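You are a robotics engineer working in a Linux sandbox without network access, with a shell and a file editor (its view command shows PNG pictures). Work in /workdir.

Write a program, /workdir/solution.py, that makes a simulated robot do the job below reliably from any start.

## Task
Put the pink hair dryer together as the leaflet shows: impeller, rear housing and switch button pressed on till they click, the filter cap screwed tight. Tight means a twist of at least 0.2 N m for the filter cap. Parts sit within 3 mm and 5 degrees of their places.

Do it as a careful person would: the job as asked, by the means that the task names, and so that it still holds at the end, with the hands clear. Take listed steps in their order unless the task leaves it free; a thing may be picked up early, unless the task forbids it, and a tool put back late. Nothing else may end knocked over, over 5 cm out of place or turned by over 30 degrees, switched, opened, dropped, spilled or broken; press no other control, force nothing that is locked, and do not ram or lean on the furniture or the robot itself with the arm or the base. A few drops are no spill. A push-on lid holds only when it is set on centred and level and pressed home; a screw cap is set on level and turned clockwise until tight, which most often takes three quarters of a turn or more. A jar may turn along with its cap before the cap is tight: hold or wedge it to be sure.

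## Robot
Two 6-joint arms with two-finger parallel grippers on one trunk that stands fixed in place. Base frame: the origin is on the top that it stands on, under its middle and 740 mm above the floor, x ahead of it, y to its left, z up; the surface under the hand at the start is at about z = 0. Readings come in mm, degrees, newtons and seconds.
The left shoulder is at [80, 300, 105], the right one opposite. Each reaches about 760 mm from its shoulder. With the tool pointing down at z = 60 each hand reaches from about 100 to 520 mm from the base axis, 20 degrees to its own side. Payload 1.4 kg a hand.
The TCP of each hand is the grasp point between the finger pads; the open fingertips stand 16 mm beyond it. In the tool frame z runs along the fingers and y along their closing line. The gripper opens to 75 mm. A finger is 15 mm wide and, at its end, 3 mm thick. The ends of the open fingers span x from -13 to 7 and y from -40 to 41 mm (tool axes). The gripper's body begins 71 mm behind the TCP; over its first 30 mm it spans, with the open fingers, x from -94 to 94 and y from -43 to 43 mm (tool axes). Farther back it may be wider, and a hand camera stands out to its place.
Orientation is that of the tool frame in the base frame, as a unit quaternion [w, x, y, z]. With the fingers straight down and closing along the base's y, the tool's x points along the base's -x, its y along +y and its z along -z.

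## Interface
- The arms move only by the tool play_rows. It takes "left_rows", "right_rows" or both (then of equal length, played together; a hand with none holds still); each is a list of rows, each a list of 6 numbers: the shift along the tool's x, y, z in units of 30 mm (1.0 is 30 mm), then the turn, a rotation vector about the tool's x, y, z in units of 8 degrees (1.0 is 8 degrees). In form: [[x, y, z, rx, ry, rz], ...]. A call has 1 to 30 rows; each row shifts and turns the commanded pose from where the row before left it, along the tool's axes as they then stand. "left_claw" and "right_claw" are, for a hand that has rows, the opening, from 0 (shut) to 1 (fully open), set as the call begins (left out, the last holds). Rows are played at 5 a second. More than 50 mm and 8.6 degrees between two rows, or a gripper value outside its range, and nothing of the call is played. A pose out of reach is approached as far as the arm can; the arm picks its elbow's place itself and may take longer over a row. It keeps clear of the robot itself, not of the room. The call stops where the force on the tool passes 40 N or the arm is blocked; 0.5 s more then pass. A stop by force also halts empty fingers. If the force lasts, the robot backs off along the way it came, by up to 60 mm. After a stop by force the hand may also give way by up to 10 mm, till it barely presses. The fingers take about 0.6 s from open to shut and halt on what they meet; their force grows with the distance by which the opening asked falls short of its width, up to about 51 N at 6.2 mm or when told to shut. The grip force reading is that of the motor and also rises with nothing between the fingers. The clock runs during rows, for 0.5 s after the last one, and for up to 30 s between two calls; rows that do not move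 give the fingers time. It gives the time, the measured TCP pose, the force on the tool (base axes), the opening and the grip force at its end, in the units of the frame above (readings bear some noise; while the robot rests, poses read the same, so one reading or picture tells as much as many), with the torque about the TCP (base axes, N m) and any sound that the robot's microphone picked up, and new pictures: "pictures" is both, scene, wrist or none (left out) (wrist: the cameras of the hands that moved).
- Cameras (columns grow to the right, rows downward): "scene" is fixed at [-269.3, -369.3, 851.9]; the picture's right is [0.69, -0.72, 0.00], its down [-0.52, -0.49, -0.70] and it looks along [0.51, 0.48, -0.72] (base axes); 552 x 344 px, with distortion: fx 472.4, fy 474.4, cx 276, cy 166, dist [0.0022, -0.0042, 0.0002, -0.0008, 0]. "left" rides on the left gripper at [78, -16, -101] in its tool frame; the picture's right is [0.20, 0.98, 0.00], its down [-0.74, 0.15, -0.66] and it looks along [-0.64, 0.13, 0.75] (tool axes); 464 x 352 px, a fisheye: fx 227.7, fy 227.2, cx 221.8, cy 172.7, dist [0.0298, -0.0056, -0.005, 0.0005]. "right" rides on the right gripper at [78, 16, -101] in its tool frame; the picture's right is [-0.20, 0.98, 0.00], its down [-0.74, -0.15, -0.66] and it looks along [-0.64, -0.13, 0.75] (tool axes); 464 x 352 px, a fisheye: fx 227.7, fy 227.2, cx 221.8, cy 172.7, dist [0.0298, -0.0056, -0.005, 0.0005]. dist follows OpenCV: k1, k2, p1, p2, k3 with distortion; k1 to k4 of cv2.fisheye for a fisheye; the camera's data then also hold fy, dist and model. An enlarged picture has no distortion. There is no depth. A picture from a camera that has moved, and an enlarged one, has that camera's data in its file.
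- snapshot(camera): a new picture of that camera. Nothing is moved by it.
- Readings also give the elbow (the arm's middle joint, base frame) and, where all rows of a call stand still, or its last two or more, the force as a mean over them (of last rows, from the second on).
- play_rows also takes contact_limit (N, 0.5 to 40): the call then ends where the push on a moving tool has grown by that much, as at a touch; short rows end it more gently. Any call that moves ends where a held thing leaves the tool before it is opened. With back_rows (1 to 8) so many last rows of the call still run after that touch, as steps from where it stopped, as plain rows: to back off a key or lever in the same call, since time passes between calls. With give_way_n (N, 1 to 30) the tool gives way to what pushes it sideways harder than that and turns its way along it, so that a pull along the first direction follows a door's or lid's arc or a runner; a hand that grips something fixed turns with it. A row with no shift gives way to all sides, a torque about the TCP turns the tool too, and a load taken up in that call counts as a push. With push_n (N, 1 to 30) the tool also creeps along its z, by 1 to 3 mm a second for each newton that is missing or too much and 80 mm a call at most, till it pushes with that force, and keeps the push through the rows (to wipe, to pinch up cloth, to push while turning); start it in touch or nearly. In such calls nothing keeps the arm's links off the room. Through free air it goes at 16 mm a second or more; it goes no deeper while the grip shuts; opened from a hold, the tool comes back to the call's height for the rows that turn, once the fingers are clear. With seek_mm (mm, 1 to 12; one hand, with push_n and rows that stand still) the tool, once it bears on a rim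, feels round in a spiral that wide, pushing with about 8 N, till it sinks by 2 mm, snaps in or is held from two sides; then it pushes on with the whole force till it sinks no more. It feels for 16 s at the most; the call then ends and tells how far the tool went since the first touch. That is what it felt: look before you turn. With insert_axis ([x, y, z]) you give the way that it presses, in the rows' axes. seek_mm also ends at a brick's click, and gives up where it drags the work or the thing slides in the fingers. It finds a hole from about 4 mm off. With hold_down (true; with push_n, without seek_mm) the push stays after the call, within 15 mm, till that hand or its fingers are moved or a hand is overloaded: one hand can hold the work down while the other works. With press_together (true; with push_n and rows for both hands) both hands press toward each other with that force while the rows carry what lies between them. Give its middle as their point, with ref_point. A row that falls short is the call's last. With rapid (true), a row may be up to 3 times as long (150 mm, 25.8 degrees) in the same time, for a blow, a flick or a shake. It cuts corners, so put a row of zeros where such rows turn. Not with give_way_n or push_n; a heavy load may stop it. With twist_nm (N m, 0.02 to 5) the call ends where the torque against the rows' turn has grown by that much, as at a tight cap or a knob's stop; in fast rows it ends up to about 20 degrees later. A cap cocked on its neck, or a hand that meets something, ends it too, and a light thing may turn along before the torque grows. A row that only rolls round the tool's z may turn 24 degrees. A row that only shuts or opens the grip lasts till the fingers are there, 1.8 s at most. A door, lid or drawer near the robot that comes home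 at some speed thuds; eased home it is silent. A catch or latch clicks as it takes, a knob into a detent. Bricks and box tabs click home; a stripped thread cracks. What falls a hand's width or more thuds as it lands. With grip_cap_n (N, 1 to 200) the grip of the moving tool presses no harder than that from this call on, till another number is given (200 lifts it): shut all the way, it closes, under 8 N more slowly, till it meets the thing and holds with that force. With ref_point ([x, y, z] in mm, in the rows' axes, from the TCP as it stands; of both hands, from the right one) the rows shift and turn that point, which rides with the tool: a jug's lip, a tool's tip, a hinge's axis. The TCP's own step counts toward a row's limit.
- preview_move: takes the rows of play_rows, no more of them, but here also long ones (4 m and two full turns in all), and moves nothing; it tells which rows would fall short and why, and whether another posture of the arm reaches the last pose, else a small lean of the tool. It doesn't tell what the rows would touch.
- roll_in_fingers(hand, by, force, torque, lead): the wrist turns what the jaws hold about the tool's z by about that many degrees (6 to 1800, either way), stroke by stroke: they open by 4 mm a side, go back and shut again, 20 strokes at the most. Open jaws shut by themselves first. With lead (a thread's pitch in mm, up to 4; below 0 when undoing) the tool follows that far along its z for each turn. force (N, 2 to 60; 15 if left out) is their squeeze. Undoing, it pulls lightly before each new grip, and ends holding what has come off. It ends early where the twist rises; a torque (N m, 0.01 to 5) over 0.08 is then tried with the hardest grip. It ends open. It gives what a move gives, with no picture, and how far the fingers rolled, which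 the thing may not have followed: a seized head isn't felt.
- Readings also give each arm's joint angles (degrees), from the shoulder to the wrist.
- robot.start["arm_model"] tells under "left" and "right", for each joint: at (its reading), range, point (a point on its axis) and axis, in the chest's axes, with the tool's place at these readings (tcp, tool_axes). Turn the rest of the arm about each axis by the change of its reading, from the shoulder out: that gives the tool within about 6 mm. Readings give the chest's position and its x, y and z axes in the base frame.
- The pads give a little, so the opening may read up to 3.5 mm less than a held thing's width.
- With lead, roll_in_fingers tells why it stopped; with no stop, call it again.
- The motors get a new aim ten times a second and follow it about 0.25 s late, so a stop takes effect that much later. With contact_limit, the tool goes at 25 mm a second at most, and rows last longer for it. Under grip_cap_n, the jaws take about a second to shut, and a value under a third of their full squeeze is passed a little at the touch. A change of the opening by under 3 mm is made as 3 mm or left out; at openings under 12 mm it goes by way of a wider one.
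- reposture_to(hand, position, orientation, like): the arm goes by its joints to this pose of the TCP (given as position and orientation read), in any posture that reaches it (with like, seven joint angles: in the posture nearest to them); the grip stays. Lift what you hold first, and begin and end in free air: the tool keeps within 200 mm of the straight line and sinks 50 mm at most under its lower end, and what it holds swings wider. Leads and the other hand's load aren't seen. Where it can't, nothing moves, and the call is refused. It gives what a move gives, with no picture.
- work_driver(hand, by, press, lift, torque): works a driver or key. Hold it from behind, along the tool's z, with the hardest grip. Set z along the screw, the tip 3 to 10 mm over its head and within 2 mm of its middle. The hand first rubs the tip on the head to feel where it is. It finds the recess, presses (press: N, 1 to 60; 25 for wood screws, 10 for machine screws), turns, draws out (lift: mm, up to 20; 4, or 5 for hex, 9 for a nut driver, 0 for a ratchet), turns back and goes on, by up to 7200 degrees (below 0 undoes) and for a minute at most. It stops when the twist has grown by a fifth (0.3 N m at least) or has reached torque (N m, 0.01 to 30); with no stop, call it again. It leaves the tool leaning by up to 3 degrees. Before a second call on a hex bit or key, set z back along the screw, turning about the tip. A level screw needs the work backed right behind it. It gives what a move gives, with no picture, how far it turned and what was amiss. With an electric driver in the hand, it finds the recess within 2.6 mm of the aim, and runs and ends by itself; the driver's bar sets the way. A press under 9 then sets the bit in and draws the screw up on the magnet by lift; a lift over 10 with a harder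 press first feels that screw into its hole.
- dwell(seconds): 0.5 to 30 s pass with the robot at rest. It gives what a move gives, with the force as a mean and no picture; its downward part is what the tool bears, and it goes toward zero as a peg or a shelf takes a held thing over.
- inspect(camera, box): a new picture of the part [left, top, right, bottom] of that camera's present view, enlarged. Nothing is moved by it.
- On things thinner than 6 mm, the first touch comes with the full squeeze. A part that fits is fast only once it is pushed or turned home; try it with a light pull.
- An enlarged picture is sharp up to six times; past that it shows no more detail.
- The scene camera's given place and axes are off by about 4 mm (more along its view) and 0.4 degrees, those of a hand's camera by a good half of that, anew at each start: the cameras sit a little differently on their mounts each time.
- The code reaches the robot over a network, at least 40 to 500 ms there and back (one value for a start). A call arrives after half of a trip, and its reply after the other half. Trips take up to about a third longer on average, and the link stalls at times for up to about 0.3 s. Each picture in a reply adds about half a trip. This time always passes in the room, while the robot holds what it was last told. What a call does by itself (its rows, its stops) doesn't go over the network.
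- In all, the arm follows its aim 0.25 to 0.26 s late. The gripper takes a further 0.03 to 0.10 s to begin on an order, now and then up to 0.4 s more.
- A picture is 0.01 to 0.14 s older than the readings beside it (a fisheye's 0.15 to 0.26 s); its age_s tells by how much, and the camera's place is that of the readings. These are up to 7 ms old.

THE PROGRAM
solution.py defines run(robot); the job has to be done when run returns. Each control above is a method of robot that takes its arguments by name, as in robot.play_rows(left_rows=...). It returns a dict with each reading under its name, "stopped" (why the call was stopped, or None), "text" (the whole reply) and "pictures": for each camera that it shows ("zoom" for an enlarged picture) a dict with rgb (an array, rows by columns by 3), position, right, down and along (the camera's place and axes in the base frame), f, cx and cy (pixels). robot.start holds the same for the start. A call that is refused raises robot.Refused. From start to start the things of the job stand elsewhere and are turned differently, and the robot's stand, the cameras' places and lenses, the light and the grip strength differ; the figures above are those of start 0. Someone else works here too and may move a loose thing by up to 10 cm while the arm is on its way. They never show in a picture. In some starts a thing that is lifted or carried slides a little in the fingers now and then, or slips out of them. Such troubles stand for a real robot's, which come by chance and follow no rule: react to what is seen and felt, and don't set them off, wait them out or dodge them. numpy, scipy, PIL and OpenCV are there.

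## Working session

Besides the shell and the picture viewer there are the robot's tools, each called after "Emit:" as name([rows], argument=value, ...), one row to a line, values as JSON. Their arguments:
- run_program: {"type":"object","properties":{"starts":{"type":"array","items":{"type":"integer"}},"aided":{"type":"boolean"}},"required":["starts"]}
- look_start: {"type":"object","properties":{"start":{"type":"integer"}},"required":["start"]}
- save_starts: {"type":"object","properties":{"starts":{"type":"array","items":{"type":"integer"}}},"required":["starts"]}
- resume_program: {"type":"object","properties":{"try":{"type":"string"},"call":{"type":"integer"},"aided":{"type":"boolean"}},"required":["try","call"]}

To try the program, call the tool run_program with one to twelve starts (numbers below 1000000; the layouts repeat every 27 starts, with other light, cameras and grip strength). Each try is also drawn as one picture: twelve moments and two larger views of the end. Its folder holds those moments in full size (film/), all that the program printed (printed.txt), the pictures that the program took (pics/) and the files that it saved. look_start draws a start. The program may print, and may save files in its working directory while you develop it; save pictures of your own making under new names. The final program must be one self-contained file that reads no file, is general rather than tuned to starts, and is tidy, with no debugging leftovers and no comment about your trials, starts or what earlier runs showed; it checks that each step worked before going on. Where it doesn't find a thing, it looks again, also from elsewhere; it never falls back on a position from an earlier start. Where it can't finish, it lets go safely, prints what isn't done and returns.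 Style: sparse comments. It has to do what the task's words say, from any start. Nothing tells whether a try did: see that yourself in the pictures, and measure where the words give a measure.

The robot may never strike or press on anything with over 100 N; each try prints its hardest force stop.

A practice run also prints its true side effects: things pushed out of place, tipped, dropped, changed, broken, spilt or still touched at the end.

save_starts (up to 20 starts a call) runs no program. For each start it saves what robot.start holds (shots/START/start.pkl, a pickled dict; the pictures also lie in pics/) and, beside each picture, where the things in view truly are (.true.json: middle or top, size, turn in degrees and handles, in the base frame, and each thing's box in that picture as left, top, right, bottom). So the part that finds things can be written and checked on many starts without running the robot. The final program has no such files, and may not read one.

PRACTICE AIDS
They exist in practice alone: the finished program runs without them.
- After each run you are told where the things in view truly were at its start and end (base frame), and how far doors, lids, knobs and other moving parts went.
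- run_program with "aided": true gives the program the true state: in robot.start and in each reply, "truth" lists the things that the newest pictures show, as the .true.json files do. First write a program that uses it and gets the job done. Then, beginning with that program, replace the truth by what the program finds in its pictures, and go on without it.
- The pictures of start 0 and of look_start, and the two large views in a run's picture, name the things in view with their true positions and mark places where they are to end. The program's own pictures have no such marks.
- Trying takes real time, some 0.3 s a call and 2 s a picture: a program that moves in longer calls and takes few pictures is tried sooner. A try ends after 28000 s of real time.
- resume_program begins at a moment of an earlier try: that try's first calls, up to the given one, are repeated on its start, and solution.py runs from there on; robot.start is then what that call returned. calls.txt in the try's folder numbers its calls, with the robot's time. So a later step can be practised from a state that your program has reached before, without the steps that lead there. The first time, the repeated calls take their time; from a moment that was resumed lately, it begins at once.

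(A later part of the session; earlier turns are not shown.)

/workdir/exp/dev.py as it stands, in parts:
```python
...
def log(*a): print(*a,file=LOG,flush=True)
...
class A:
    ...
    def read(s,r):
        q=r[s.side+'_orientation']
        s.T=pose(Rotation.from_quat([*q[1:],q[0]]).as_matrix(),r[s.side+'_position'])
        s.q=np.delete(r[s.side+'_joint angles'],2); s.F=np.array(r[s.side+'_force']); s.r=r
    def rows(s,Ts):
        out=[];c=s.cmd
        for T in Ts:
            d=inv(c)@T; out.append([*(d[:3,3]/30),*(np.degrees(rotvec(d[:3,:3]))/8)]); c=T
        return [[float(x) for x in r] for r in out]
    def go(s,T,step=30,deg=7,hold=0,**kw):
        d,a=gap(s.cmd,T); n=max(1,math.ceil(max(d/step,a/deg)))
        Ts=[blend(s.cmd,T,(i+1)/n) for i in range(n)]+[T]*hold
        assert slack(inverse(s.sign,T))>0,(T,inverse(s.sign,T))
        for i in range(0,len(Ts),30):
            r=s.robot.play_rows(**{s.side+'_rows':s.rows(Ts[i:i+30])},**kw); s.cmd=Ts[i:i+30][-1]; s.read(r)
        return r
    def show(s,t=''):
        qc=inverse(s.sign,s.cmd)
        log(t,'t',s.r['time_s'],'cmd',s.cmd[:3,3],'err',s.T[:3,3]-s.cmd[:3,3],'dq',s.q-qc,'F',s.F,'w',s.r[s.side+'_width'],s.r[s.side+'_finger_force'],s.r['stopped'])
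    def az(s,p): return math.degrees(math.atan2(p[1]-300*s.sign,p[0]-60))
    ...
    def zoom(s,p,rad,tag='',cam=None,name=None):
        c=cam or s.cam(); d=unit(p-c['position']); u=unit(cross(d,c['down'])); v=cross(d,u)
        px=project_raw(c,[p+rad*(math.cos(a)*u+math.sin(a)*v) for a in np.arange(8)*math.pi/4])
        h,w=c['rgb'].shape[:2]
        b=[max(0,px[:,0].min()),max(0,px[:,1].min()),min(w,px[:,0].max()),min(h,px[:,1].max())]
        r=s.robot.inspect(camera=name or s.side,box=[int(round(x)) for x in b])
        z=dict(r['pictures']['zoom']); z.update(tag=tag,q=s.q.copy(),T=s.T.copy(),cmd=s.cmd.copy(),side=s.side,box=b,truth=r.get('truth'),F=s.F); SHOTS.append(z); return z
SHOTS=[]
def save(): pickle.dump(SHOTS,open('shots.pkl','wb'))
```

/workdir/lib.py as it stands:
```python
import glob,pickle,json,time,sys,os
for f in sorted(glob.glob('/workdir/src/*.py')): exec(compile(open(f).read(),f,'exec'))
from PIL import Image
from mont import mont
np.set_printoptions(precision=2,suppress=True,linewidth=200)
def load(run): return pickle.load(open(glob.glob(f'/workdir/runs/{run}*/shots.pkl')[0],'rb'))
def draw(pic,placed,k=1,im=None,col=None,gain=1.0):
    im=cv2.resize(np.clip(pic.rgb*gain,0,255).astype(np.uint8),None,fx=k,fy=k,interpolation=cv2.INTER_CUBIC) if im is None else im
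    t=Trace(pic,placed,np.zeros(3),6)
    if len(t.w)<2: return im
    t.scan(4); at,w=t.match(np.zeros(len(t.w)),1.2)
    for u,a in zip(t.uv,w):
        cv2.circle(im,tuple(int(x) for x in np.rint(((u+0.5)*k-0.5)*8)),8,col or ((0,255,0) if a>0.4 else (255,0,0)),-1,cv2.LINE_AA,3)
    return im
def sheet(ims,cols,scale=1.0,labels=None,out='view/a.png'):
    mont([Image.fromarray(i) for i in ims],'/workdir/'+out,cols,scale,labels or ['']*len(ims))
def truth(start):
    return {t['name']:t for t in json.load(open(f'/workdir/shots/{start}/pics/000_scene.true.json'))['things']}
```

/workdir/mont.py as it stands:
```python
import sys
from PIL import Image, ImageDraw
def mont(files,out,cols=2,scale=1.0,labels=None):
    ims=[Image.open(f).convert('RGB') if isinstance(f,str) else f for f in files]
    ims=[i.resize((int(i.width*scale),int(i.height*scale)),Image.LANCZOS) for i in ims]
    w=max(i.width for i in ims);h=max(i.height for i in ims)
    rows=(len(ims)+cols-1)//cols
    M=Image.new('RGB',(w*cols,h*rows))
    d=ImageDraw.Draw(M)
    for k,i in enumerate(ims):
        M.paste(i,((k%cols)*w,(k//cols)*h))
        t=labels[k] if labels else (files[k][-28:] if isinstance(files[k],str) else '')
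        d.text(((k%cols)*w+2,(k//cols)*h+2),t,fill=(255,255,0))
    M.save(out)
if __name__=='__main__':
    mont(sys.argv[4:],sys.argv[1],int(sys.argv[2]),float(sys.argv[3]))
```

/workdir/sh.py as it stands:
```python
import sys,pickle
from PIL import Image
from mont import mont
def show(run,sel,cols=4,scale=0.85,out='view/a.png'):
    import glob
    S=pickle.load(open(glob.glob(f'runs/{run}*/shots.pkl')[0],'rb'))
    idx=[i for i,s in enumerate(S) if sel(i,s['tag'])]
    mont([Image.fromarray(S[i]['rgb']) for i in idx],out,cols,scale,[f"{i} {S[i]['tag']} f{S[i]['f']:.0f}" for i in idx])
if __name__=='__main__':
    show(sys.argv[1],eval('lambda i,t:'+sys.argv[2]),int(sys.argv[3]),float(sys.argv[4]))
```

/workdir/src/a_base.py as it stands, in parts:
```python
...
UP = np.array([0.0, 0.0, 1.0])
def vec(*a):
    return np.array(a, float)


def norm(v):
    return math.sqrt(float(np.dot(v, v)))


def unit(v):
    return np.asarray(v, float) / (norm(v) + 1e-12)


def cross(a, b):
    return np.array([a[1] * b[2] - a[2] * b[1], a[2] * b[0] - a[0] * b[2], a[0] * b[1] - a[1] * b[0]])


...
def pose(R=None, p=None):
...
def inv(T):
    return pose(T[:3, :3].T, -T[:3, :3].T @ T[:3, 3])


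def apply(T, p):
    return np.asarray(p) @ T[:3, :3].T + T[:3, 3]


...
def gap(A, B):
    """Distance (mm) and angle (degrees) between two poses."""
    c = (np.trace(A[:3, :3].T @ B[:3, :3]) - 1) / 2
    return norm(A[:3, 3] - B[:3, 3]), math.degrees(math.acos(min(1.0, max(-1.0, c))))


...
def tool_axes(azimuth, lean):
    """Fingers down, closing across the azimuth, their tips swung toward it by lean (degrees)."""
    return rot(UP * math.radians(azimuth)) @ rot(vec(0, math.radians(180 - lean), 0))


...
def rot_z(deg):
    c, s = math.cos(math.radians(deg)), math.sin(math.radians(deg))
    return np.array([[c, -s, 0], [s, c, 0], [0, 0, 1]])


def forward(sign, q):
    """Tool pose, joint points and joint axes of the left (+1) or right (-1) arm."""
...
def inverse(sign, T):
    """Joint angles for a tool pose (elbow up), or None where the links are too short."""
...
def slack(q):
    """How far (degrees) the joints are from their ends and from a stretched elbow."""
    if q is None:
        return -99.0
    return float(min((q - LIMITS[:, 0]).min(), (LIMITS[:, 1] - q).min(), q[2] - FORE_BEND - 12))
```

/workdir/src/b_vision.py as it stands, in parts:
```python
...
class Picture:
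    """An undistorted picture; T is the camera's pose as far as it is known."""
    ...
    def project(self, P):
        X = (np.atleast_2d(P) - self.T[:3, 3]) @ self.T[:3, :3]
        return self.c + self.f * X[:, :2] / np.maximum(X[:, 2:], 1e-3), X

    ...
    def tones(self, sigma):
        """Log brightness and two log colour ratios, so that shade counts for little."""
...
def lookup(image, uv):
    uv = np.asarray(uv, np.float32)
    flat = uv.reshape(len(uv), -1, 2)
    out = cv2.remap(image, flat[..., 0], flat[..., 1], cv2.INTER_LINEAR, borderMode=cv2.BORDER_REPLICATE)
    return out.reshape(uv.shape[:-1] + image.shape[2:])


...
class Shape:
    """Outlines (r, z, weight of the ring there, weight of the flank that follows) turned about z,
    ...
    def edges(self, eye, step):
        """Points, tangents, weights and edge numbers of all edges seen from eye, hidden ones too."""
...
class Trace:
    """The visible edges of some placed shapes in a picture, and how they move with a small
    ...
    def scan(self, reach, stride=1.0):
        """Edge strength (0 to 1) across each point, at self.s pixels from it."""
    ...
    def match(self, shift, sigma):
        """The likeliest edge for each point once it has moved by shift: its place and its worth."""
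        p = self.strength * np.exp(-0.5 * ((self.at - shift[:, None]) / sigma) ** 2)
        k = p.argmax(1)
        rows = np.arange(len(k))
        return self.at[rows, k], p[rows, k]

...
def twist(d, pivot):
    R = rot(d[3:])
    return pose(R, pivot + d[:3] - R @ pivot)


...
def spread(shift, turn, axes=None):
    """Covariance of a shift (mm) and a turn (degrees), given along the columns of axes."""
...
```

View /workdir/view/a.png

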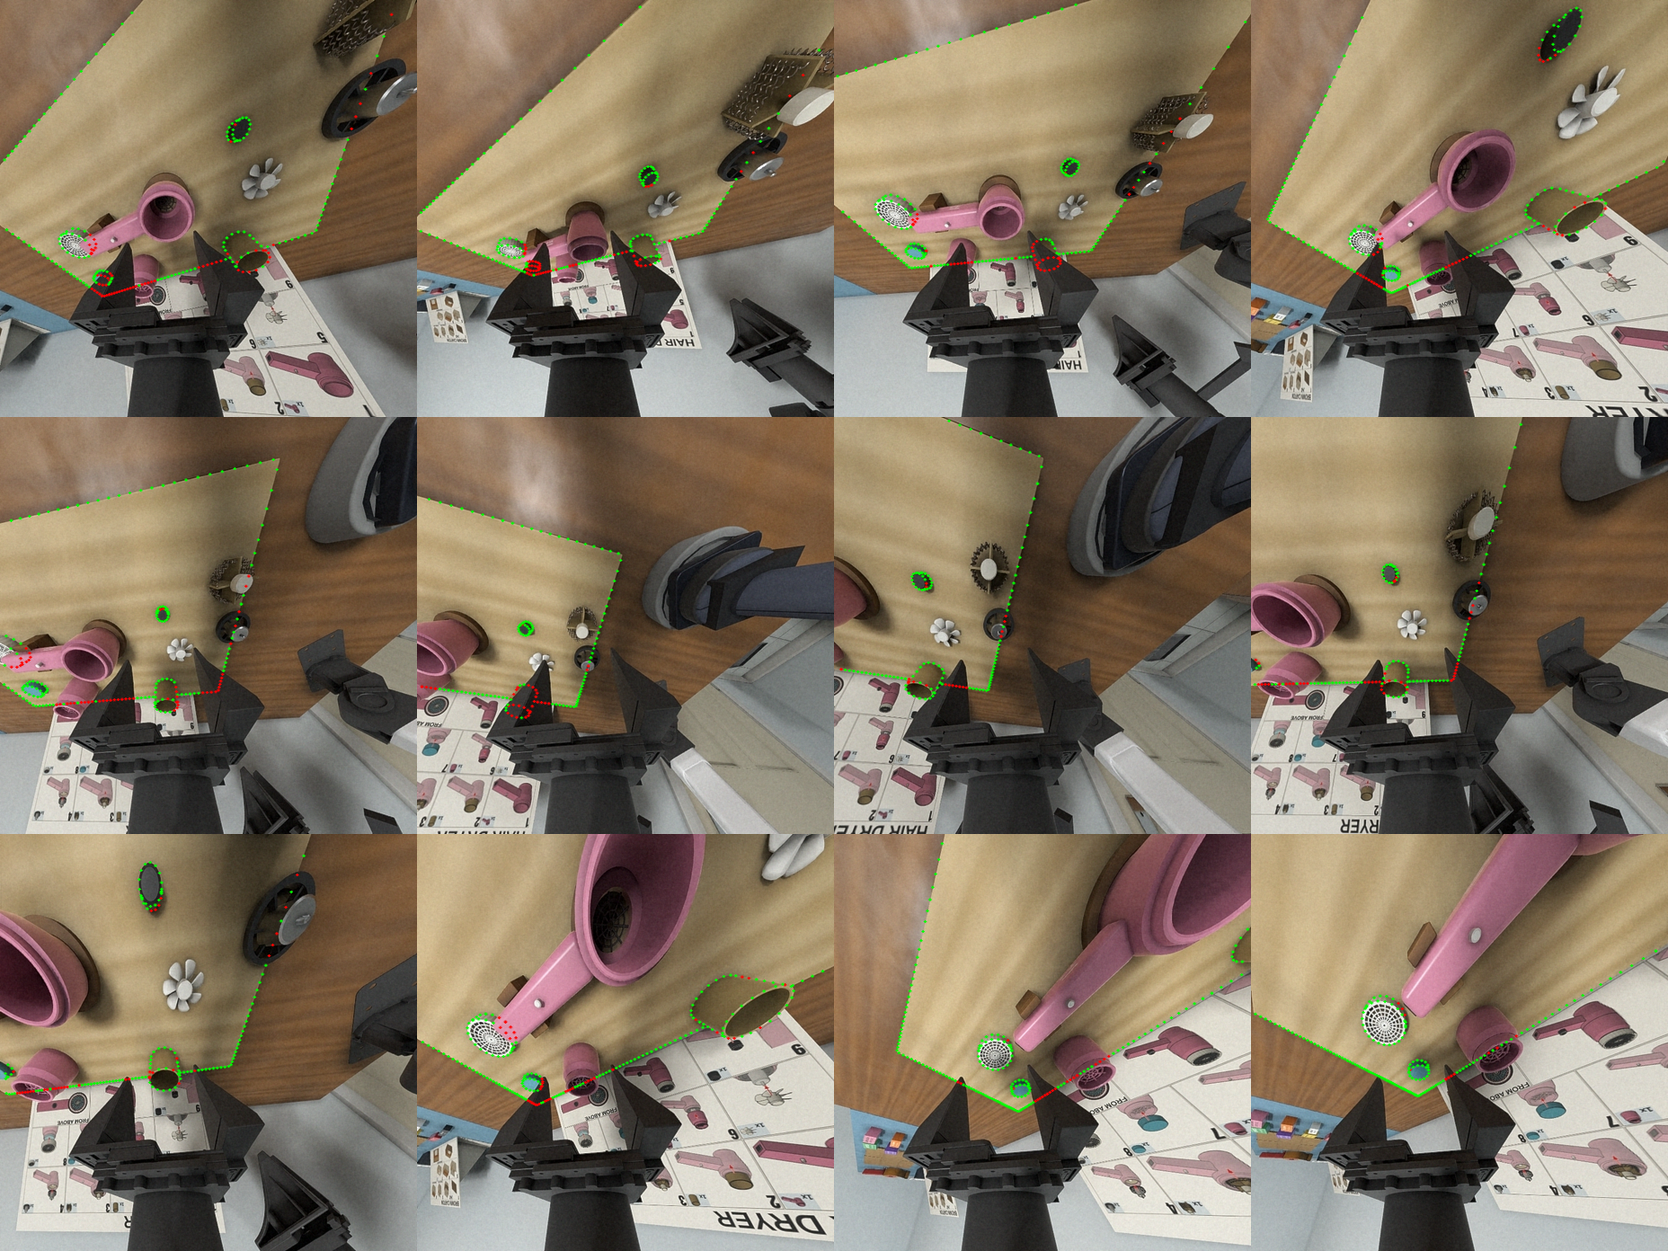

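```bash
cd /workdir; cat > calib.py <<'E'
from lib import *
def stack_edges(shape,T,pic,spacing):
    eye=apply(inv(T),pic.eye);depth=max(60.0,float((T[:3,3]-pic.eye)@pic.T[:3,2]))
    return apply(T,shape.edges(eye,spacing*depth/pic.f)[0])
def bundle(groups,things,P,free,iters=8,sig=(3,2.2,1.6,1.2,1.0),camprior=(6,4),fixed=('board','body'),pprior=2.0):
    """groups: lists of pictures sharing a pose; things: name->[fn(P),T]; pics have .names"""
    names=[n for n in things if n not in fixed]; P0=dict(P)
    nv=6*len(groups)+2*len(names)+len(free)
    for it in range(iters):
        sigma=sig[min(it,len(sig)-1)]
        H=np.zeros((nv,nv));b=np.zeros(nv);sc=[]
        sh={n:things[n][0](P) for n in things}
        dsh={}
        for k in free:
            Q=dict(P);Q[k]+=1e-3
            dsh[k]={n:things[n][0](Q) for n in things if k.split('_')[0]==n or n in('board',)}
        for gi,g in enumerate(groups):
            piv=g[0].eye+120*g[0].T[:3,2]
            for pic in g:
                for n in pic.names:
                    T=things[n][1]
                    keep=pic.blockers; pic.blockers=keep+[(sh[m],things[m][1]) for m in things if m!=n]
                    t=Trace(pic,[(sh[n],T)],piv,4); pic.blockers=keep
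                    if len(t.w)<4: continue
                    t.scan(3*sigma+2); at,worth=t.match(np.zeros(len(t.w)),sigma)
                    w=t.w*worth/(0.15+worth)*np.sqrt(worth)/(1.5*sigma)**2
                    J=np.zeros((len(w),nv)); J[:,6*gi:6*gi+6]=t.J
                    if n in names: i=6*len(groups)+2*names.index(n); J[:,i:i+2]=t.g[:,:2]
                    base=stack_edges(sh[n],T,pic,4)
                    for j,k in enumerate(free):
                        if n in dsh[k]:
                            e=stack_edges(dsh[k][n],T,pic,4)
                            if len(e)==len(base): J[:,nv-len(free)+j]=((e-base)[t.index]*t.g).sum(1)/1e-3
                    H+=J.T@(J*w[:,None]); b+=J.T@(w*at); sc.append(t.w@worth/t.w.sum())
            H[6*gi:6*gi+6,6*gi:6*gi+6]+=np.linalg.inv(spread(*camprior))
        for i in range(6*len(groups),nv): H[i,i]+=1/pprior**2
        d=np.linalg.solve(H,b)
        for gi,g in enumerate(groups):
            M=inv(twist(d[6*gi:6*gi+6],g[0].eye+120*g[0].T[:3,2]))
            for pic in g: pic.T=M@pic.T
        for i,n in enumerate(names): things[n][1][:2,3]+=d[6*len(groups)+2*i:][:2]
        for j,k in enumerate(free): P[k]+=d[nv-len(free)+j]
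    sd=np.sqrt(np.diag(np.linalg.inv(H)))[nv-len(free):]
    print('score',np.mean(sc)); print(' '.join(f'{k}={P[k]:.2f}({s:.2f})' for k,s in zip(free,sd)))
def ringmap(pics,T,rs,zs,half=None):
    out=np.zeros((len(zs),len(rs)))
    for pic in pics:
        g=pic.tones(0.9); gx=cv2.Sobel(g,-1,1,0)/8; gy=cv2.Sobel(g,-1,0,1)/8
        a=np.linspace(0,2*np.pi,120,endpoint=False)
        for i,z in enumerate(zs):
            Pp=np.stack([np.outer(rs,np.cos(a)),np.outer(rs,np.sin(a)),np.full((len(rs),len(a)),z)],-1)
            uv=pic.project(apply(T,Pp.reshape(-1,3)))[0].reshape(len(rs),-1,2)
            t=np.roll(uv,-1,1)-np.roll(uv,1,1);t/=np.linalg.norm(t,axis=2,keepdims=True)+1e-9
            X,Y=lookup(gx,uv),lookup(gy,uv)
            n=np.linalg.norm(-t[...,1:]*X+t[...,:1]*Y,axis=2); al=np.linalg.norm(t[...,:1]*X+t[...,1:]*Y,axis=2)
            v=np.maximum(n-2*al,0); out[i]+=(v/(v+0.02)).mean(1)
    return out/len(pics)
E
cat > t3.py <<'E'
from calib import *
S=load('004');tr=truth(12)
b=tr['dryer board'];B=pose(rot_z(b['yaw']),[b['centre'][0],b['centre'][1],0])
c=[(-275,-165),(275,-165),(275,165),(-275,165)]
P=dict(board_l=275.,board_w=165.,
 body_ri=26.2,body_ro=29.7,body_rs=30.3,body_zc=81,body_zs=72,body_rt=31,body_R=34.5,body_z1=68,body_z2=50,body_r0=27,body_z0=8,body_rb=38,body_zb=10,
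 stem_x=86,stem_r=3,stem_z0=64,stem_z1=72,stem_w=15,stem_zm=58,
 lint_r=21,lint_h=16,button_r=9,button_h=14.5,button_rt=7.3,button_H=16,liner_r=25.5,liner_ri=23.3,liner_h=60,cap_r=29.7,cap_h=20,cap_ri=26.5,
 housing_R=34.5,housing_z1=45,housing_r2=28,housing_z2=58,housing_rn=27,housing_h=76,housing_ri=23,
 motor_R=25.5,motor_Ri=21.5,motor_h=10,motor_r=11.5,motor_z=35,motor_rt=10,motor_zt=36,motor_rs=2,motor_H=46,
 impeller_r=8,impeller_h=22,heater_r=8,heater_z=43,heater_h=57)
P={k:float(v) for k,v in P.items()}
class O:
    def __init__(s,P,n): s.__dict__.update({k.split('_')[1]:v for k,v in P.items() if k.startswith(n+'_')})
def board(P):
    p=O(P,'board');c=[(-p.l,-p.w),(p.l,-p.w),(p.l,p.w),(-p.l,p.w)]
    return Shape(lines=[((*c[i],14),(*c[i-1],14),1) for i in range(4)],blocks=[box(-p.l,p.l,-p.w,p.w,0,14)])
def body(P):
    p=O(P,'body')
    return Shape([[(p.rb,0,1,1),(p.rb,p.zb,1,0),(p.r0,p.zb,0,0)],[(p.r0,p.z0,0,1),(p.R,p.z2,0,1),(p.R,p.z1,1,1),(p.rt,p.zs,0,0),(p.rs,p.zs,1,1),(p.rs,p.zc,1,0),(p.ro,82,1,0),(p.ri,82,1,0),(p.ri,14,0,0)]],blocks=[box(30,149.5,-14,14,36,63)])
def stem(P):
    p=O(P,'stem');return Shape([[(p.r,p.z0,1,1),(p.r,p.z1,1,0),(0,p.z1,0,0)]])
def cyl(r,h): return Shape([[(0,0,0,0),(r,0,1,1),(r,h,1,0),(0,h,0,0)]])
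def lint(P): return cyl(P['lint_r'],P['lint_h'])
def button(P):
    p=O(P,'button');return Shape([[(0,0,0,0),(p.r,0,1,1),(p.r,p.h,1,1),(p.rt,p.H,1,0),(0,p.H,0,0)]])
def liner(P):
    p=O(P,'liner');return Shape([[(p.ri,0,0,0),(p.r,0,1,1),(p.r,p.h,1,0),(p.ri,p.h,1,0),(p.ri,0,0,0)]])
def cap(P):
    p=O(P,'cap');return Shape([[(0,0,0,0),(p.r,0,1,1),(p.r,p.h,1,0),(p.ri,p.h,1,0),(0,p.h,0,0)]])
def housing(P):
    p=O(P,'housing');return Shape([[(0,0,0,0),(p.R,0,1,1),(p.R,p.z1,1,1),(p.r2,p.z2,0,0),(p.rn,p.z2,1,1),(p.rn,p.h,1,0),(p.ri,p.h,1,0),(p.ri,p.h-8,0,0)]])
def motor(P):
    p=O(P,'motor');return Shape([[(p.Ri,0,0,0),(p.R,0,1,1),(p.R,p.h,1,0),(p.Ri,p.h,1,0),(p.Ri,0,0,0)],[(p.r,0,0,1),(p.r,p.z,1,0),(p.rt,p.zt,1,0),(p.rs,p.zt,0,1),(p.rs,p.H,1,0),(0,p.H,0,0)]])
def impeller(P):
    p=O(P,'impeller');return Shape([[(p.r,12,0,1),(p.r,p.h,1,0),(0,p.h,0,0)]])
def heater(P):
    p=O(P,'heater');return Shape([[(p.r,p.z,1,1),(p.r,p.h,1,0),(0,p.h,0,0)]])
N={'lint filter':'lint','switch button':'button','mica liner':'liner','filter cap':'cap','rear housing':'housing','dryer motor':'motor','dryer impeller':'impeller','heater core':'heater'}
things={'board':[board,B],'body':[body,B@pose(None,[-40,-15,14])],'stem':[stem,B@pose(None,[-40+86,-15,14])]}
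for k,n in N.items(): things[n]=[globals()[n],pose(rot_z(tr[k]['yaw']),[*tr[k]['centre'][:2],14])]
N.update(barrel='body',stem='stem')
groups=[]
for s in S:
    p=Picture(s);p.s=s
    if s['tag']=='wide': groups[-1].append(p); p.names=list(things)
    else: groups.append([p]); p.names=[N[s['tag'][:-2]]]+(['body'] if 'stem' in s['tag'] else [])
if __name__=='__main__':
  for g in groups:
    s=g[0].s; M0=twist(np.r_[-3,3,1,s['T'][:3,:3]@np.radians([-1,-2,1.3])],s['T'][:3,3])
    for p in g: p.T=inv(M0)@p.T
    if len(g)>1:
        F=Fit([g[1]],[(things[n][0](P),things[n][1]) for n in ('board','lint','liner','cap','button')],s['T'][:3,3],spread(3,1))
        for p in g: p.T=inv(F.M)@p.T
    n=g[0].names[0]
    if n!='stem':
        F=Fit([g[0]],[(things[n][0](P),things[n][1])],things[n][1][:3,3]+20*UP,spread(1.5 if len(g)>1 else 2.5,0.5))
        for p in g: p.T=inv(F.M)@p.T
  bundle(groups,things,P,[k for k in P if k.split('_')[0] not in('board',) and k not in('stem_x','stem_w','stem_zm')],iters=12,sig=(8,8,6,5,4,3,2.2,1.6,1.2,1.0))
  for n in things: print(n,apply(inv(B),things[n][1][:3,3]))
  pickle.dump((groups,{n:t[1] for n,t in things.items()},P),open('cal.pkl','wb'))
  ims=[draw(g[0],[(things[n][0](P),things[n][1]) for n in g[0].names],gain=1.3) for i,g in enumerate(groups) if i in(0,1,2,4,7,10,12,13,15,16,22,24,25,28,29)]
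  sheet(ims,5,0.8)
E
python3 t3.py
```

```text
score 0.7097196231060273
body_ri=25.77(0.03) body_ro=29.94(0.04) body_rs=29.94(0.03) body_zc=82.08(0.05) body_zs=73.10(0.10) body_rt=31.00(2.00) body_R=34.41(0.04) body_z1=73.01(0.08) body_z2=50.34(0.50) body_r0=26.76(0.37) body_z0=8.04(1.97) body_rb=37.80(0.04) body_zb=11.45(0.13) stem_r=3.01(0.05) stem_z0=61.95(2.00) stem_z1=68.02(0.44) lint_r=21.34(0.05) lint_h=14.21(0.06) button_r=8.97(0.02) button_h=14.07(0.10) button_rt=7.00(0.02) button_H=16.20(0.10) liner_r=25.53(0.04) liner_ri=22.95(0.05) liner_h=59.86(0.10) cap_r=29.82(0.05) cap_h=19.40(0.11) cap_ri=26.29(0.04) housing_R=33.66(0.07) housing_z1=44.26(0.17) housing_r2=28.63(0.14) housing_z2=60.36(0.13) housing_rn=25.95(0.05) housing_h=75.97(0.12) housing_ri=21.82(0.06) motor_R=25.64(0.05) motor_Ri=21.08(0.04) motor_h=10.91(0.12) motor_r=12.10(0.03) motor_z=33.75(0.15) motor_rt=10.50(0.04) motor_zt=35.46(0.15) motor_rs=1.98(0.05) motor_H=44.95(0.22) impeller_r=9.06(0.05) impeller_h=20.49(0.45) heater_r=8.07(0.04) heater_z=42.15(0.37) heater_h=56.35(0.34)
board [ 0. -0.  0.]
body [-40. -15.  14.]
stem [ 44.88 -14.89  14.  ]
lint [196.08  87.34  14.  ]
button [-151.19  -48.82   14.  ]
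liner [-137.09  125.89   14.  ]
cap [158.51 -20.8   14.  ]
housing [70.26 99.98 14.  ]
motor [-267.23  -11.59   14.  ]
impeller [-177.43   21.56   14.  ]
heater [-241.67  -79.15   14.  ]
```

View /workdir/view/a.png

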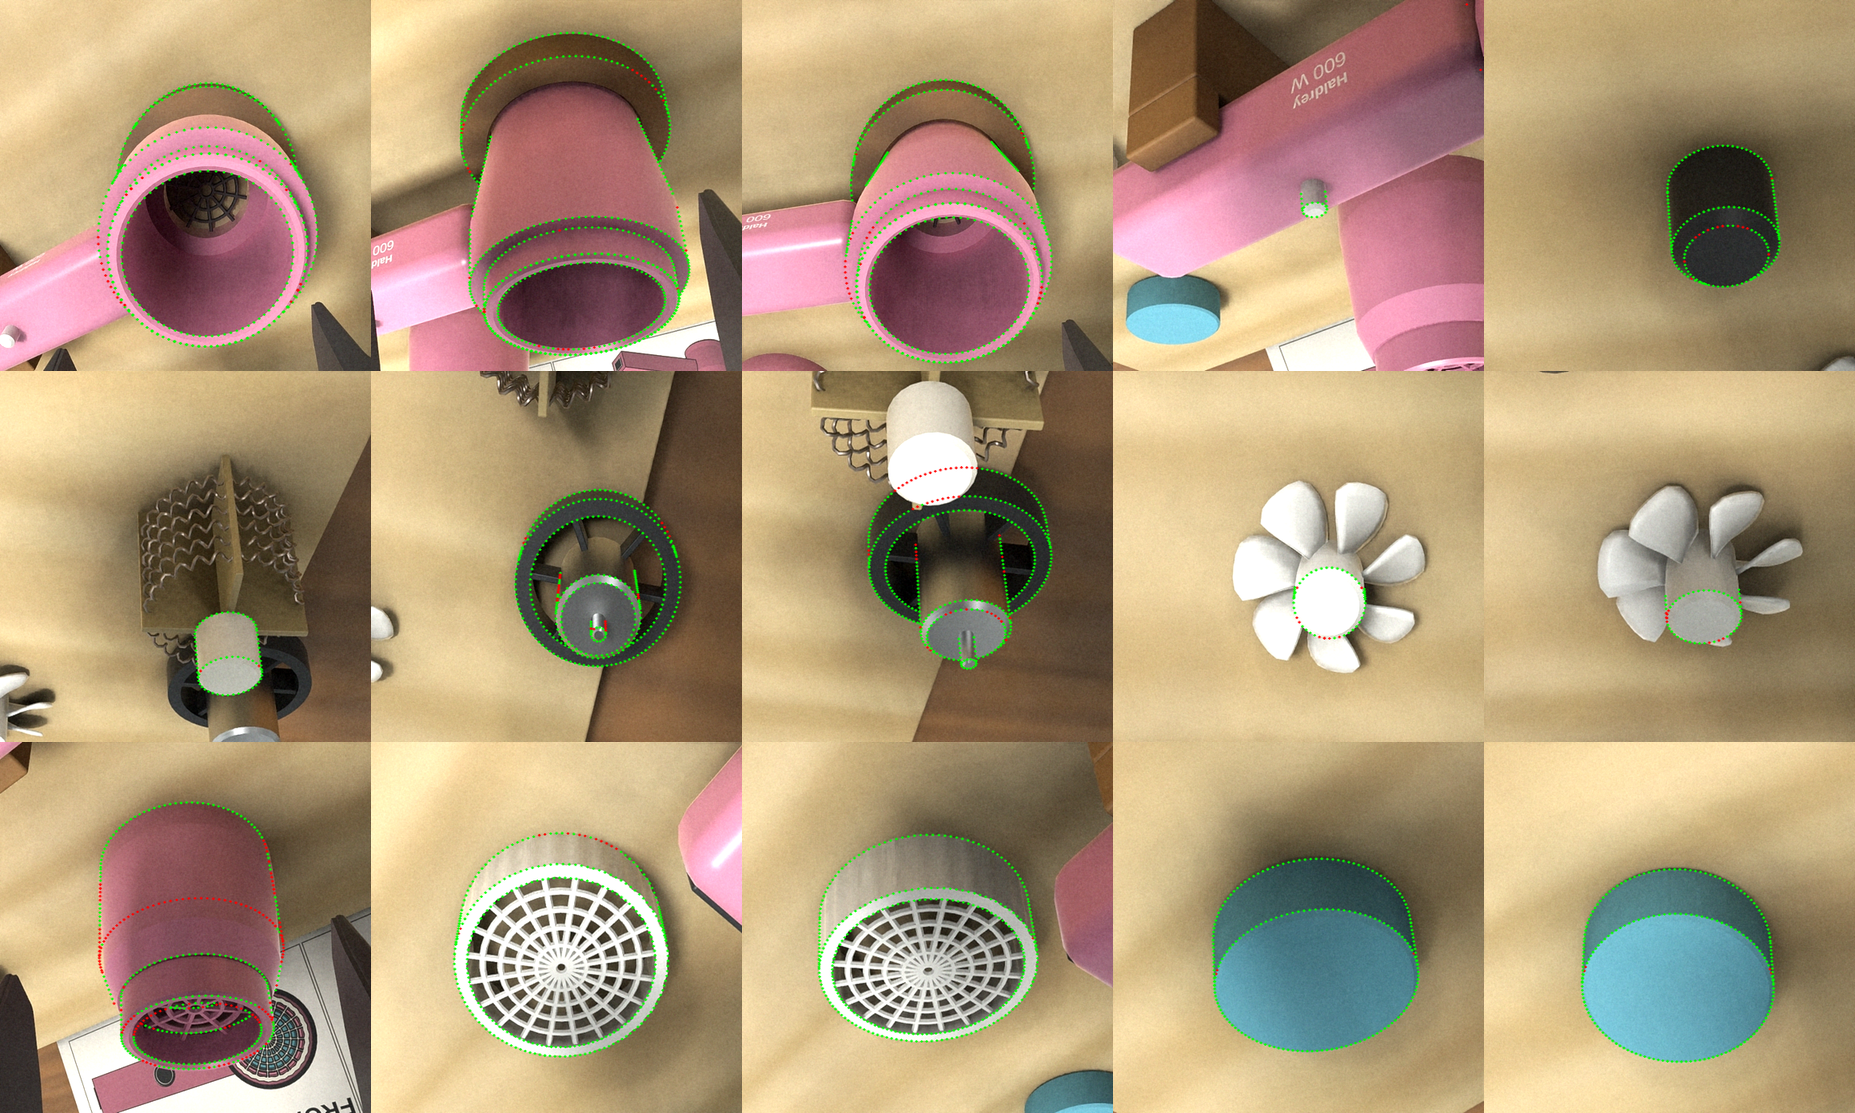

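```bash
cd /workdir; cat >> exp/dev.py <<'E'
def jgo(a,T,hold=1,**kw):
    q0=inverse(a.sign,a.cmd);q1=inverse(a.sign,T)
    d,an=gap(a.cmd,T); n=max(1,math.ceil(max(d/30,an/6,np.abs(q1-q0).max()/6)))
    Ts=[forward(a.sign,q0+(q1-q0)*(i+1)/n)[0] for i in range(n)]+[T]*hold
    for i in range(0,len(Ts),30):
        r=a.robot.play_rows(**{a.side+'_rows':a.rows(Ts[i:i+30])},**kw); a.cmd=Ts[i:i+30][-1]; a.read(r)
    return r
def wide(a,tag='wide',box=(40,0,420,200)):
    z=dict(a.robot.inspect(camera=a.side,box=list(box))['pictures']['zoom']); z.update(tag=tag,q=a.q.copy(),T=a.T.copy(),cmd=a.cmd.copy(),side=a.side,F=a.F,r={k:v for k,v in a.r.items() if k not in('pictures',)}); SHOTS.append(z); return z
E
cat > exp/e3.py <<'E'
def run(robot):
    import time
    tr={t['name']:t for t in robot.start['truth']}
    b=tr['dryer board'];B=pose(rot_z(b['yaw']),[b['centre'][0],b['centre'][1],0])
    side='left' if b['centre'][1]>0 else 'right'
    a=A(robot,side); rng=np.random.default_rng(1)
    sc=robot.start['pictures']['scene']
    try:
        a.go(pose(tool_axes(0,25),vec(340,280*a.sign,200)))
        if b['yaw']==-94:
            p=vec(330,60,330)
            view=unit(p-sc['position']); z=unit(cross(view,UP))
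            for k,(y,claw) in enumerate(((view,1),(-view,1),(cross(z,view),1),(-cross(z,view),1),(cross(z,view),0.3),(-cross(z,view),0.3))):
                T=pose(np.array([cross(y,z),y,z]).T,p); log(k,inverse(1,T))
                if slack(inverse(1,T))<1: continue
                jgo(a,T,hold=3,left_claw=claw); a.show()
                a.zoom(p-z*40,75,f'grip {k} {claw}',sc,'scene'); a.zoom(p-z*150,170,f'arm {k} {claw}',sc,'scene')
                a.zoom(a.T[:3,3]-15*a.T[:3,2],65,f'fing {k} {claw}')
            jgo(a,pose(tool_axes(-20,40),vec(340,200,280)),left_claw=1)
        n=0
        while n<32:
            p=apply(B,vec(rng.uniform(-260,150),rng.uniform(-160,40),rng.uniform(150,260)))
            T=pose(tool_axes(a.az(p)+rng.uniform(-60,60),rng.uniform(-5,45))@rot_z(rng.uniform(-50,50)),p)
            q=inverse(a.sign,T)
            C=T@a.mount
            if slack(q)<3 or p[0]<230 or abs(q[0])>65 or C[2,3]<170 or p[1]*a.sign<-60: continue
            u=unit(apply(B,vec(-40,-15,50))-C[:3,3])@C[:3,:3]
            if u[2]<0.6 or u[1]>0.05: continue
            jgo(a,T); wide(a); n+=1; a.show()
    finally: save()
E
cat src/a_base.py exp/dev.py exp/e3.py > solution.py
```

```text
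(no output)
```

Emit:
run_program(starts=[0,2,9], aided=true)

```text
start 0: the program ran to its end; ended at 126 s after 78 calls; force stops 0; side effects: none; picture: runs/005_start0/film.png
truly, at the start (base frame, mm): mica liner middle [291.0, 229.0, 44.0], turned -167.0 degrees; heater core middle [419.0, 418.0, 22.0], turned 8.0 degrees; dryer motor middle [138.0, 96.0, 37.0], turned 136.0 degrees; lint filter middle [262.0, -185.0, 18.0], turned -46.0 degrees; dryer impeller middle [144.0, 180.0, 25.0], turned 166.0 degrees; rear housing middle [382.0, 30.0, 52.0], turned 85.0 degrees; filter cap middle [389.0, -171.0, 24.0], turned 158.0 degrees; switch button middle [128.0, -23.0, 22.0], turned 6.0 degrees; dryer body middle [281.0, 79.0, 55.0], turned -94.0 degrees; dryer board middle [297.0, 96.0, 30.0], turned -94.0 degrees; dryer leaflet middle [561.0, 79.0, 133.0], turned -94.0 degrees
truly, at the end (base frame, mm): mica liner middle [291.0, 229.0, 44.0], turned -167.0 degrees; heater core middle [419.0, 418.0, 22.0], turned 8.0 degrees; dryer motor middle [138.0, 96.0, 37.0], turned 136.0 degrees; lint filter middle [262.0, -185.0, 18.0], turned -46.0 degrees; dryer impeller middle [144.0, 180.0, 25.0], turned 166.0 degrees; rear housing middle [382.0, 30.0, 52.0], turned 85.0 degrees; filter cap middle [389.0, -171.0, 24.0], turned 158.0 degrees; switch button middle [128.0, -23.0, 22.0], turned 6.0 degrees; dryer body middle [281.0, 79.0, 55.0], turned -94.0 degrees; dryer board middle [297.0, 96.0, 30.0], turned -94.0 degrees; dryer leaflet middle [561.0, 79.0, 133.0], turned -94.0 degrees

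start 2: the program ran to its end; ended at 105 s after 65 calls; force stops 0; side effects: none; picture: runs/005_start2/film.png
truly, at the start (base frame, mm): mica liner middle [479.0, 403.0, 44.0], turned 140.0 degrees; heater core middle [322.0, 203.0, 43.0], turned -126.0 degrees; dryer motor middle [506.0, 277.0, 37.0], turned 149.0 degrees; lint filter middle [516.0, 152.0, 22.0], turned 81.0 degrees; dryer impeller middle [262.0, 127.0, 25.0], turned 47.0 degrees; rear housing middle [337.0, -103.0, 52.0], turned -131.0 degrees; filter cap middle [203.0, -36.0, 24.0], turned 1.0 degrees; switch button middle [375.0, 285.0, 22.0], turned -117.0 degrees; dryer body middle [382.0, 127.0, 55.0], turned -132.0 degrees; dryer board middle [405.0, 130.0, 30.0], turned -132.0 degrees; dryer leaflet middle [603.0, -45.0, 133.0], turned -132.0 degrees
truly, at the end (base frame, mm): mica liner middle [479.0, 403.0, 44.0], turned 140.0 degrees; heater core middle [322.0, 203.0, 43.0], turned -126.0 degrees; dryer motor middle [506.0, 277.0, 37.0], turned 149.0 degrees; lint filter middle [516.0, 152.0, 22.0], turned 81.0 degrees; dryer impeller middle [262.0, 127.0, 25.0], turned 47.0 degrees; rear housing middle [337.0, -103.0, 52.0], turned -131.0 degrees; filter cap middle [203.0, -36.0, 24.0], turned 1.0 degrees; switch button middle [375.0, 285.0, 22.0], turned -117.0 degrees; dryer body middle [382.0, 127.0, 55.0], turned -132.0 degrees; dryer board middle [405.0, 130.0, 30.0], turned -132.0 degrees; dryer leaflet middle [603.0, -45.0, 133.0], turned -132.0 degrees

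start 9: the program ran to its end; ended at 112 s after 65 calls; force stops 0; side effects: none; picture: runs/005_start9/film.png
truly, at the start (base frame, mm): mica liner middle [323.0, -168.0, 44.0], turned -70.0 degrees; heater core middle [150.0, -11.0, 43.0], turned 49.0 degrees; dryer motor middle [237.0, -20.0, 37.0], turned -124.0 degrees; lint filter middle [670.0, -205.0, 22.0], turned 33.0 degrees; dryer impeller middle [399.0, -223.0, 25.0], turned 54.0 degrees; rear housing middle [476.0, -40.0, 52.0], turned 77.0 degrees; filter cap middle [629.0, -127.0, 24.0], turned -28.0 degrees; switch button middle [310.0, -75.0, 22.0], turned 110.0 degrees; dryer body middle [426.0, -121.0, 55.0], turned -41.0 degrees; dryer board middle [423.0, -98.0, 30.0], turned -41.0 degrees; dryer leaflet middle [595.0, 102.0, 133.0], turned -41.0 degrees
truly, at the end (base frame, mm): mica liner middle [323.0, -168.0, 44.0], turned -70.0 degrees; heater core middle [150.0, -11.0, 43.0], turned 49.0 degrees; dryer motor middle [237.0, -20.0, 37.0], turned -124.0 degrees; lint filter middle [670.0, -205.0, 22.0], turned 33.0 degrees; dryer impeller middle [399.0, -223.0, 25.0], turned 54.0 degrees; rear housing middle [476.0, -40.0, 52.0], turned 77.0 degrees; filter cap middle [629.0, -127.0, 24.0], turned -28.0 degrees; switch button middle [310.0, -75.0, 22.0], turned 110.0 degrees; dryer body middle [426.0, -121.0, 55.0], turned -41.0 degrees; dryer board middle [423.0, -98.0, 30.0], turned -41.0 degrees; dryer leaflet middle [595.0, 102.0, 133.0], turned -41.0 degrees
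```

```bash
cd /workdir; ls runs; python3 sh.py 005 "t!='wide'" 3 1.0
```

```text
002_start0
003_start0
004_start12
005_start0
005_start2
005_start9Traceback (most recent call last):
  File "/workdir/sh.py", line 10, in <module>
    show(sys.argv[1],eval('lambda i,t:'+sys.argv[2]),int(sys.argv[3]),float(sys.argv[4]))
    ~~~~^^^^^^^^^^^^^^^^^^^^^^^^^^^^^^^^^^^^^^^^^^^^^^^^^^^^^^^^^^^^^^^^^^^^^^^^^^^^^^^^^
  File "/workdir/sh.py", line 8, in show
    mont([Image.fromarray(S[i]['rgb']) for i in idx],out,cols,scale,[f"{i} {S[i]['tag']} f{S[i]['f']:.0f}" for i in idx])
    ~~~~^^^^^^^^^^^^^^^^^^^^^^^^^^^^^^^^^^^^^^^^^^^^^^^^^^^^^^^^^^^^^^^^^^^^^^^^^^^^^^^^^^^^^^^^^^^^^^^^^^^^^^^^^^^^^^^^^
  File "/workdir/mont.py", line 6, in mont
    w=max(i.width for i in ims);h=max(i.height for i in ims)
ValueError: max() iterable argument is empty
```

```bash
cd /workdir; head -12 runs/005_start0/log.txt; python3 sh.py 005_start0 "t!='wide'" 3 1.0
```

```text
0 [ 24.91 -29.64 126.24  -6.6   60.52  35.3 ]
 t 5.3 cmd [330.  60. 330.] err [ 7.   3.1 -0.5] dq [-0.61  0.84 -1.24  1.5   0.68 -0.7 ] F [ 1.5 -0.9  1.4] w 75.0 0.0 None
1 [  38.11  -34.87  144.89  -20.02   73.73 -144.7 ]
2 [ 41.13 -35.33 131.1   -5.78  76.75 -54.7 ]
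 t 10.1 cmd [330.  60. 330.] err [ 1.  -1.   3.1] dq [-0.33  0.53 -1.1   0.68 -0.65  0.8 ] F [ 1.3 -0.4  2.1] w 75.0 0.0 None
3 [ 22.52 -28.27 139.53 -21.26  58.13 125.3 ]
4 [ 41.13 -35.33 131.1   -5.78  76.75 -54.7 ]
 t 12.4 cmd [330.  60. 330.] err [ 1.1 -0.9  3.1] dq [-0.33  0.53 -1.1   0.68 -0.65  0.8 ] F [ 0.7 -0.8  0.9] w 22.0 0.1 None
5 [ 22.52 -28.27 139.53 -21.26  58.13 125.3 ]
 t 19.4 cmd [330.52 143.93 165.86] err [-1.42 -0.03  1.84] dq [-0.15 -1.04  0.87 -0.78 -0.76 -1.19] F [-2.2  1.8 -1.4] w 75.0 0.0 None
 t 25.5 cmd [259.85 342.96 200.53] err [3.95 3.94 3.87] dq [-0.03  0.69 -1.2  -0.34  0.77  0.84] F [ 1.5 -0.5  2.4] w 75.0 0.1 None
 t 29.4 cmd [306.28 114.93 229.91] err [-1.08  2.07 -0.51] dq [-0.52 -1.02  1.33 -0.75 -1.05 -1.62] F [-1.6  1.3 -2.4] w 75.0 0.0 None
```

View /workdir/view/a.png

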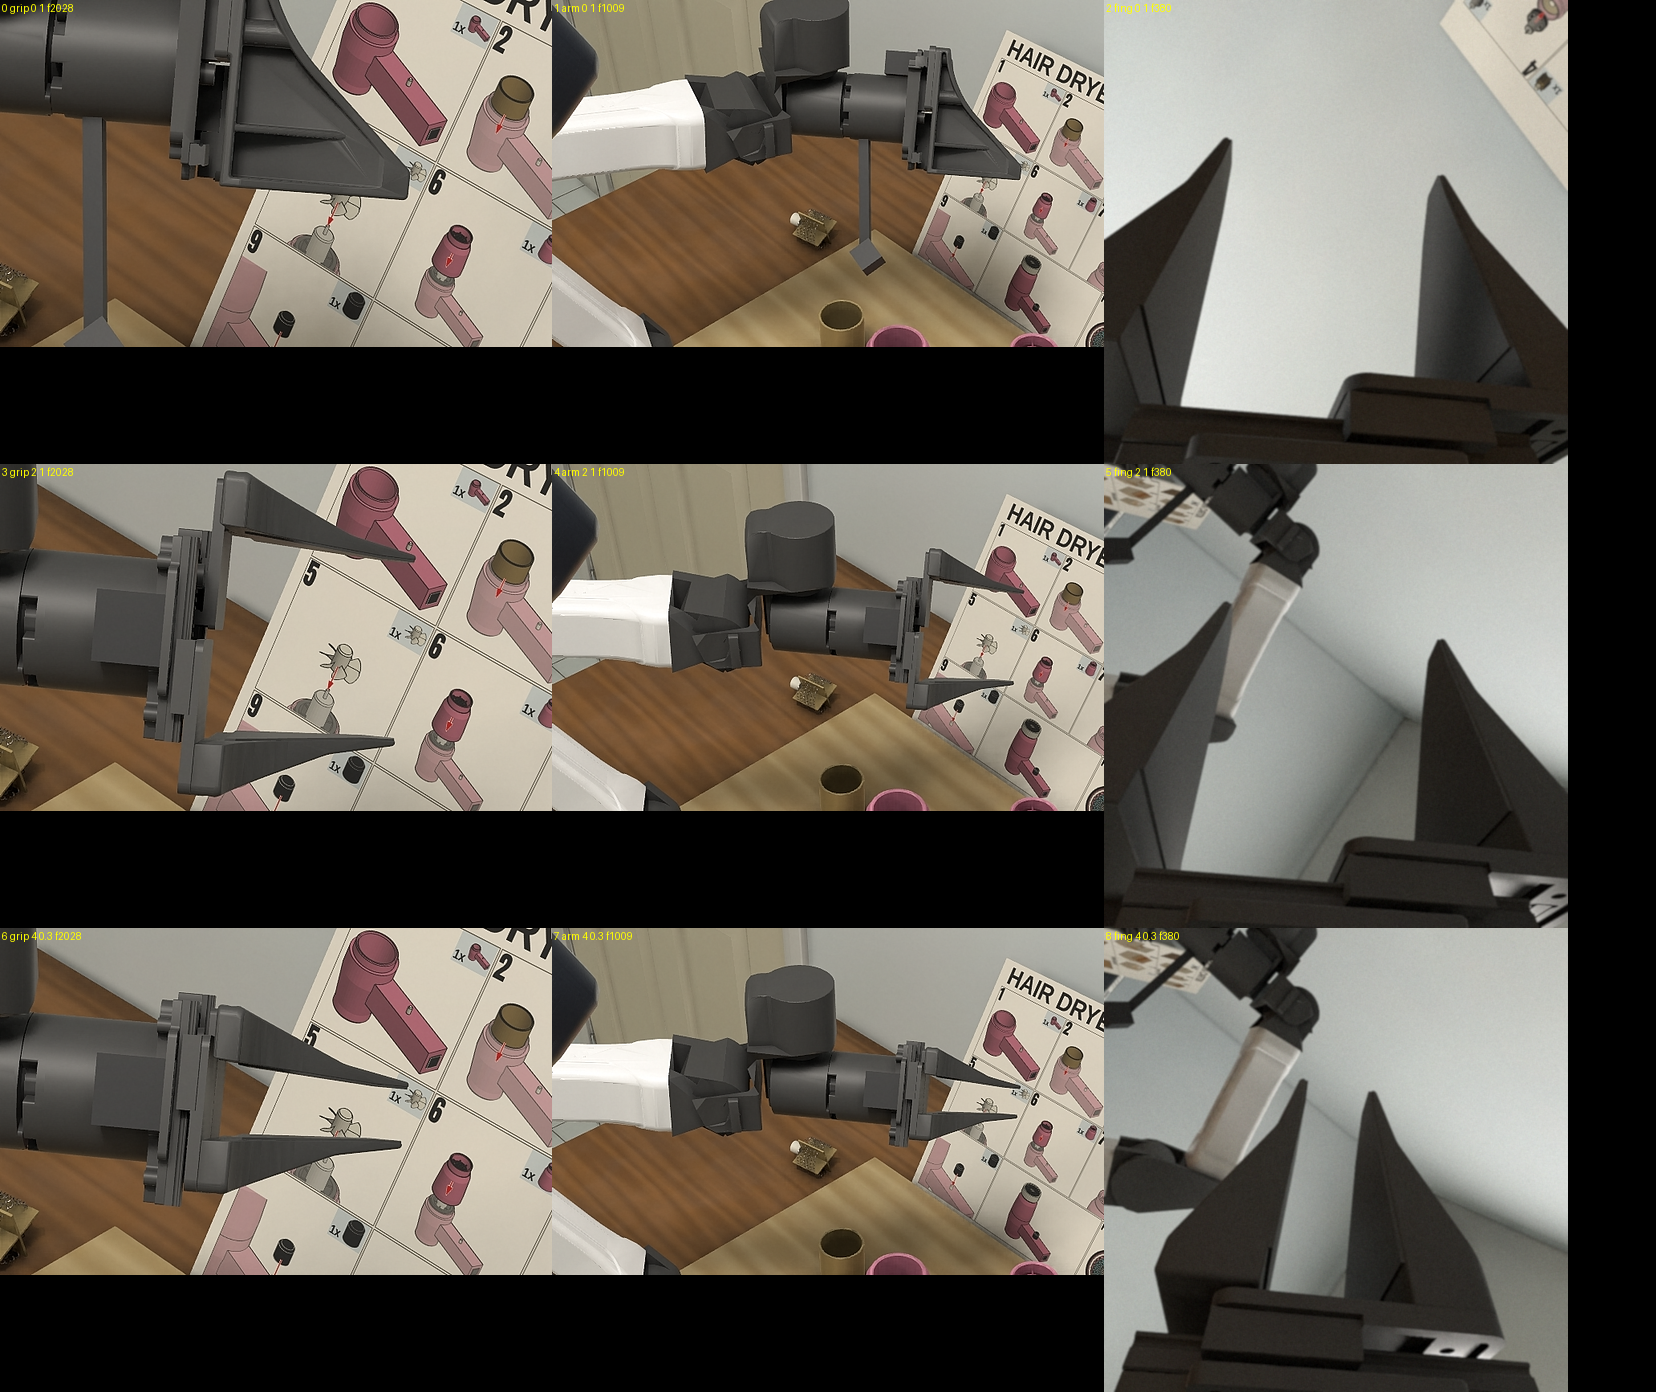

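```bash
cd /workdir; cat > t4.py <<'E'
from lib import *
S=load('005_start0')
def rect(i,tip,ang,mmpp,x0,x1,y0,y1,k,tipc):
    rgb=np.clip(S[i]['rgb']*1.7,0,255).astype(np.uint8)
    a,b=np.meshgrid(np.arange(x0,x1,1/k),np.arange(y0,y1,1/k))
    c,s=np.cos(np.radians(ang)),np.sin(np.radians(ang))
    u=tip[0]+((a-tipc[0])*c-(b-tipc[1])*s)/mmpp;v=tip[1]+((a-tipc[0])*s+(b-tipc[1])*c)/mmpp
    im=cv2.remap(rgb,u.astype('f'),v.astype('f'),cv2.INTER_CUBIC)
    st=10 if k>3 else 20
    for x in range(x0,x1,st):
        im[:,int((x-x0)*k)]=(0,255,255) if x==0 else im[:,int((x-x0)*k)]*0.6+np.array([0,100,100]); cv2.putText(im,str(x),(int((x-x0)*k),10),0,0.33,(255,255,0))
    for y in range(y0,y1,st):
        im[int((y-y0)*k)]=(0,255,255) if y==0 else im[int((y-y0)*k)]*0.6+np.array([0,100,100]); cv2.putText(im,str(y),(0,int((y-y0)*k)),0,0.33,(255,255,0))
    return im
ims=[rect(0,(406,198),4.2,(903-38)/2028,-110,30,-80,20,6,(16,7)),rect(6,(404.5,186),6.0,903/2028,-110,30,-50,50,6,(16,0)),
 rect(1,(467.5,180),4.2,903/1009,-320,40,-160,120,2.3,(16,7)),rect(4,(466,155),6.0,930/1009,-320,40,-140,100,2.3,(16,0))]
sheet(ims,2)
E
python3 t4.py
```

```text
(no output)
```

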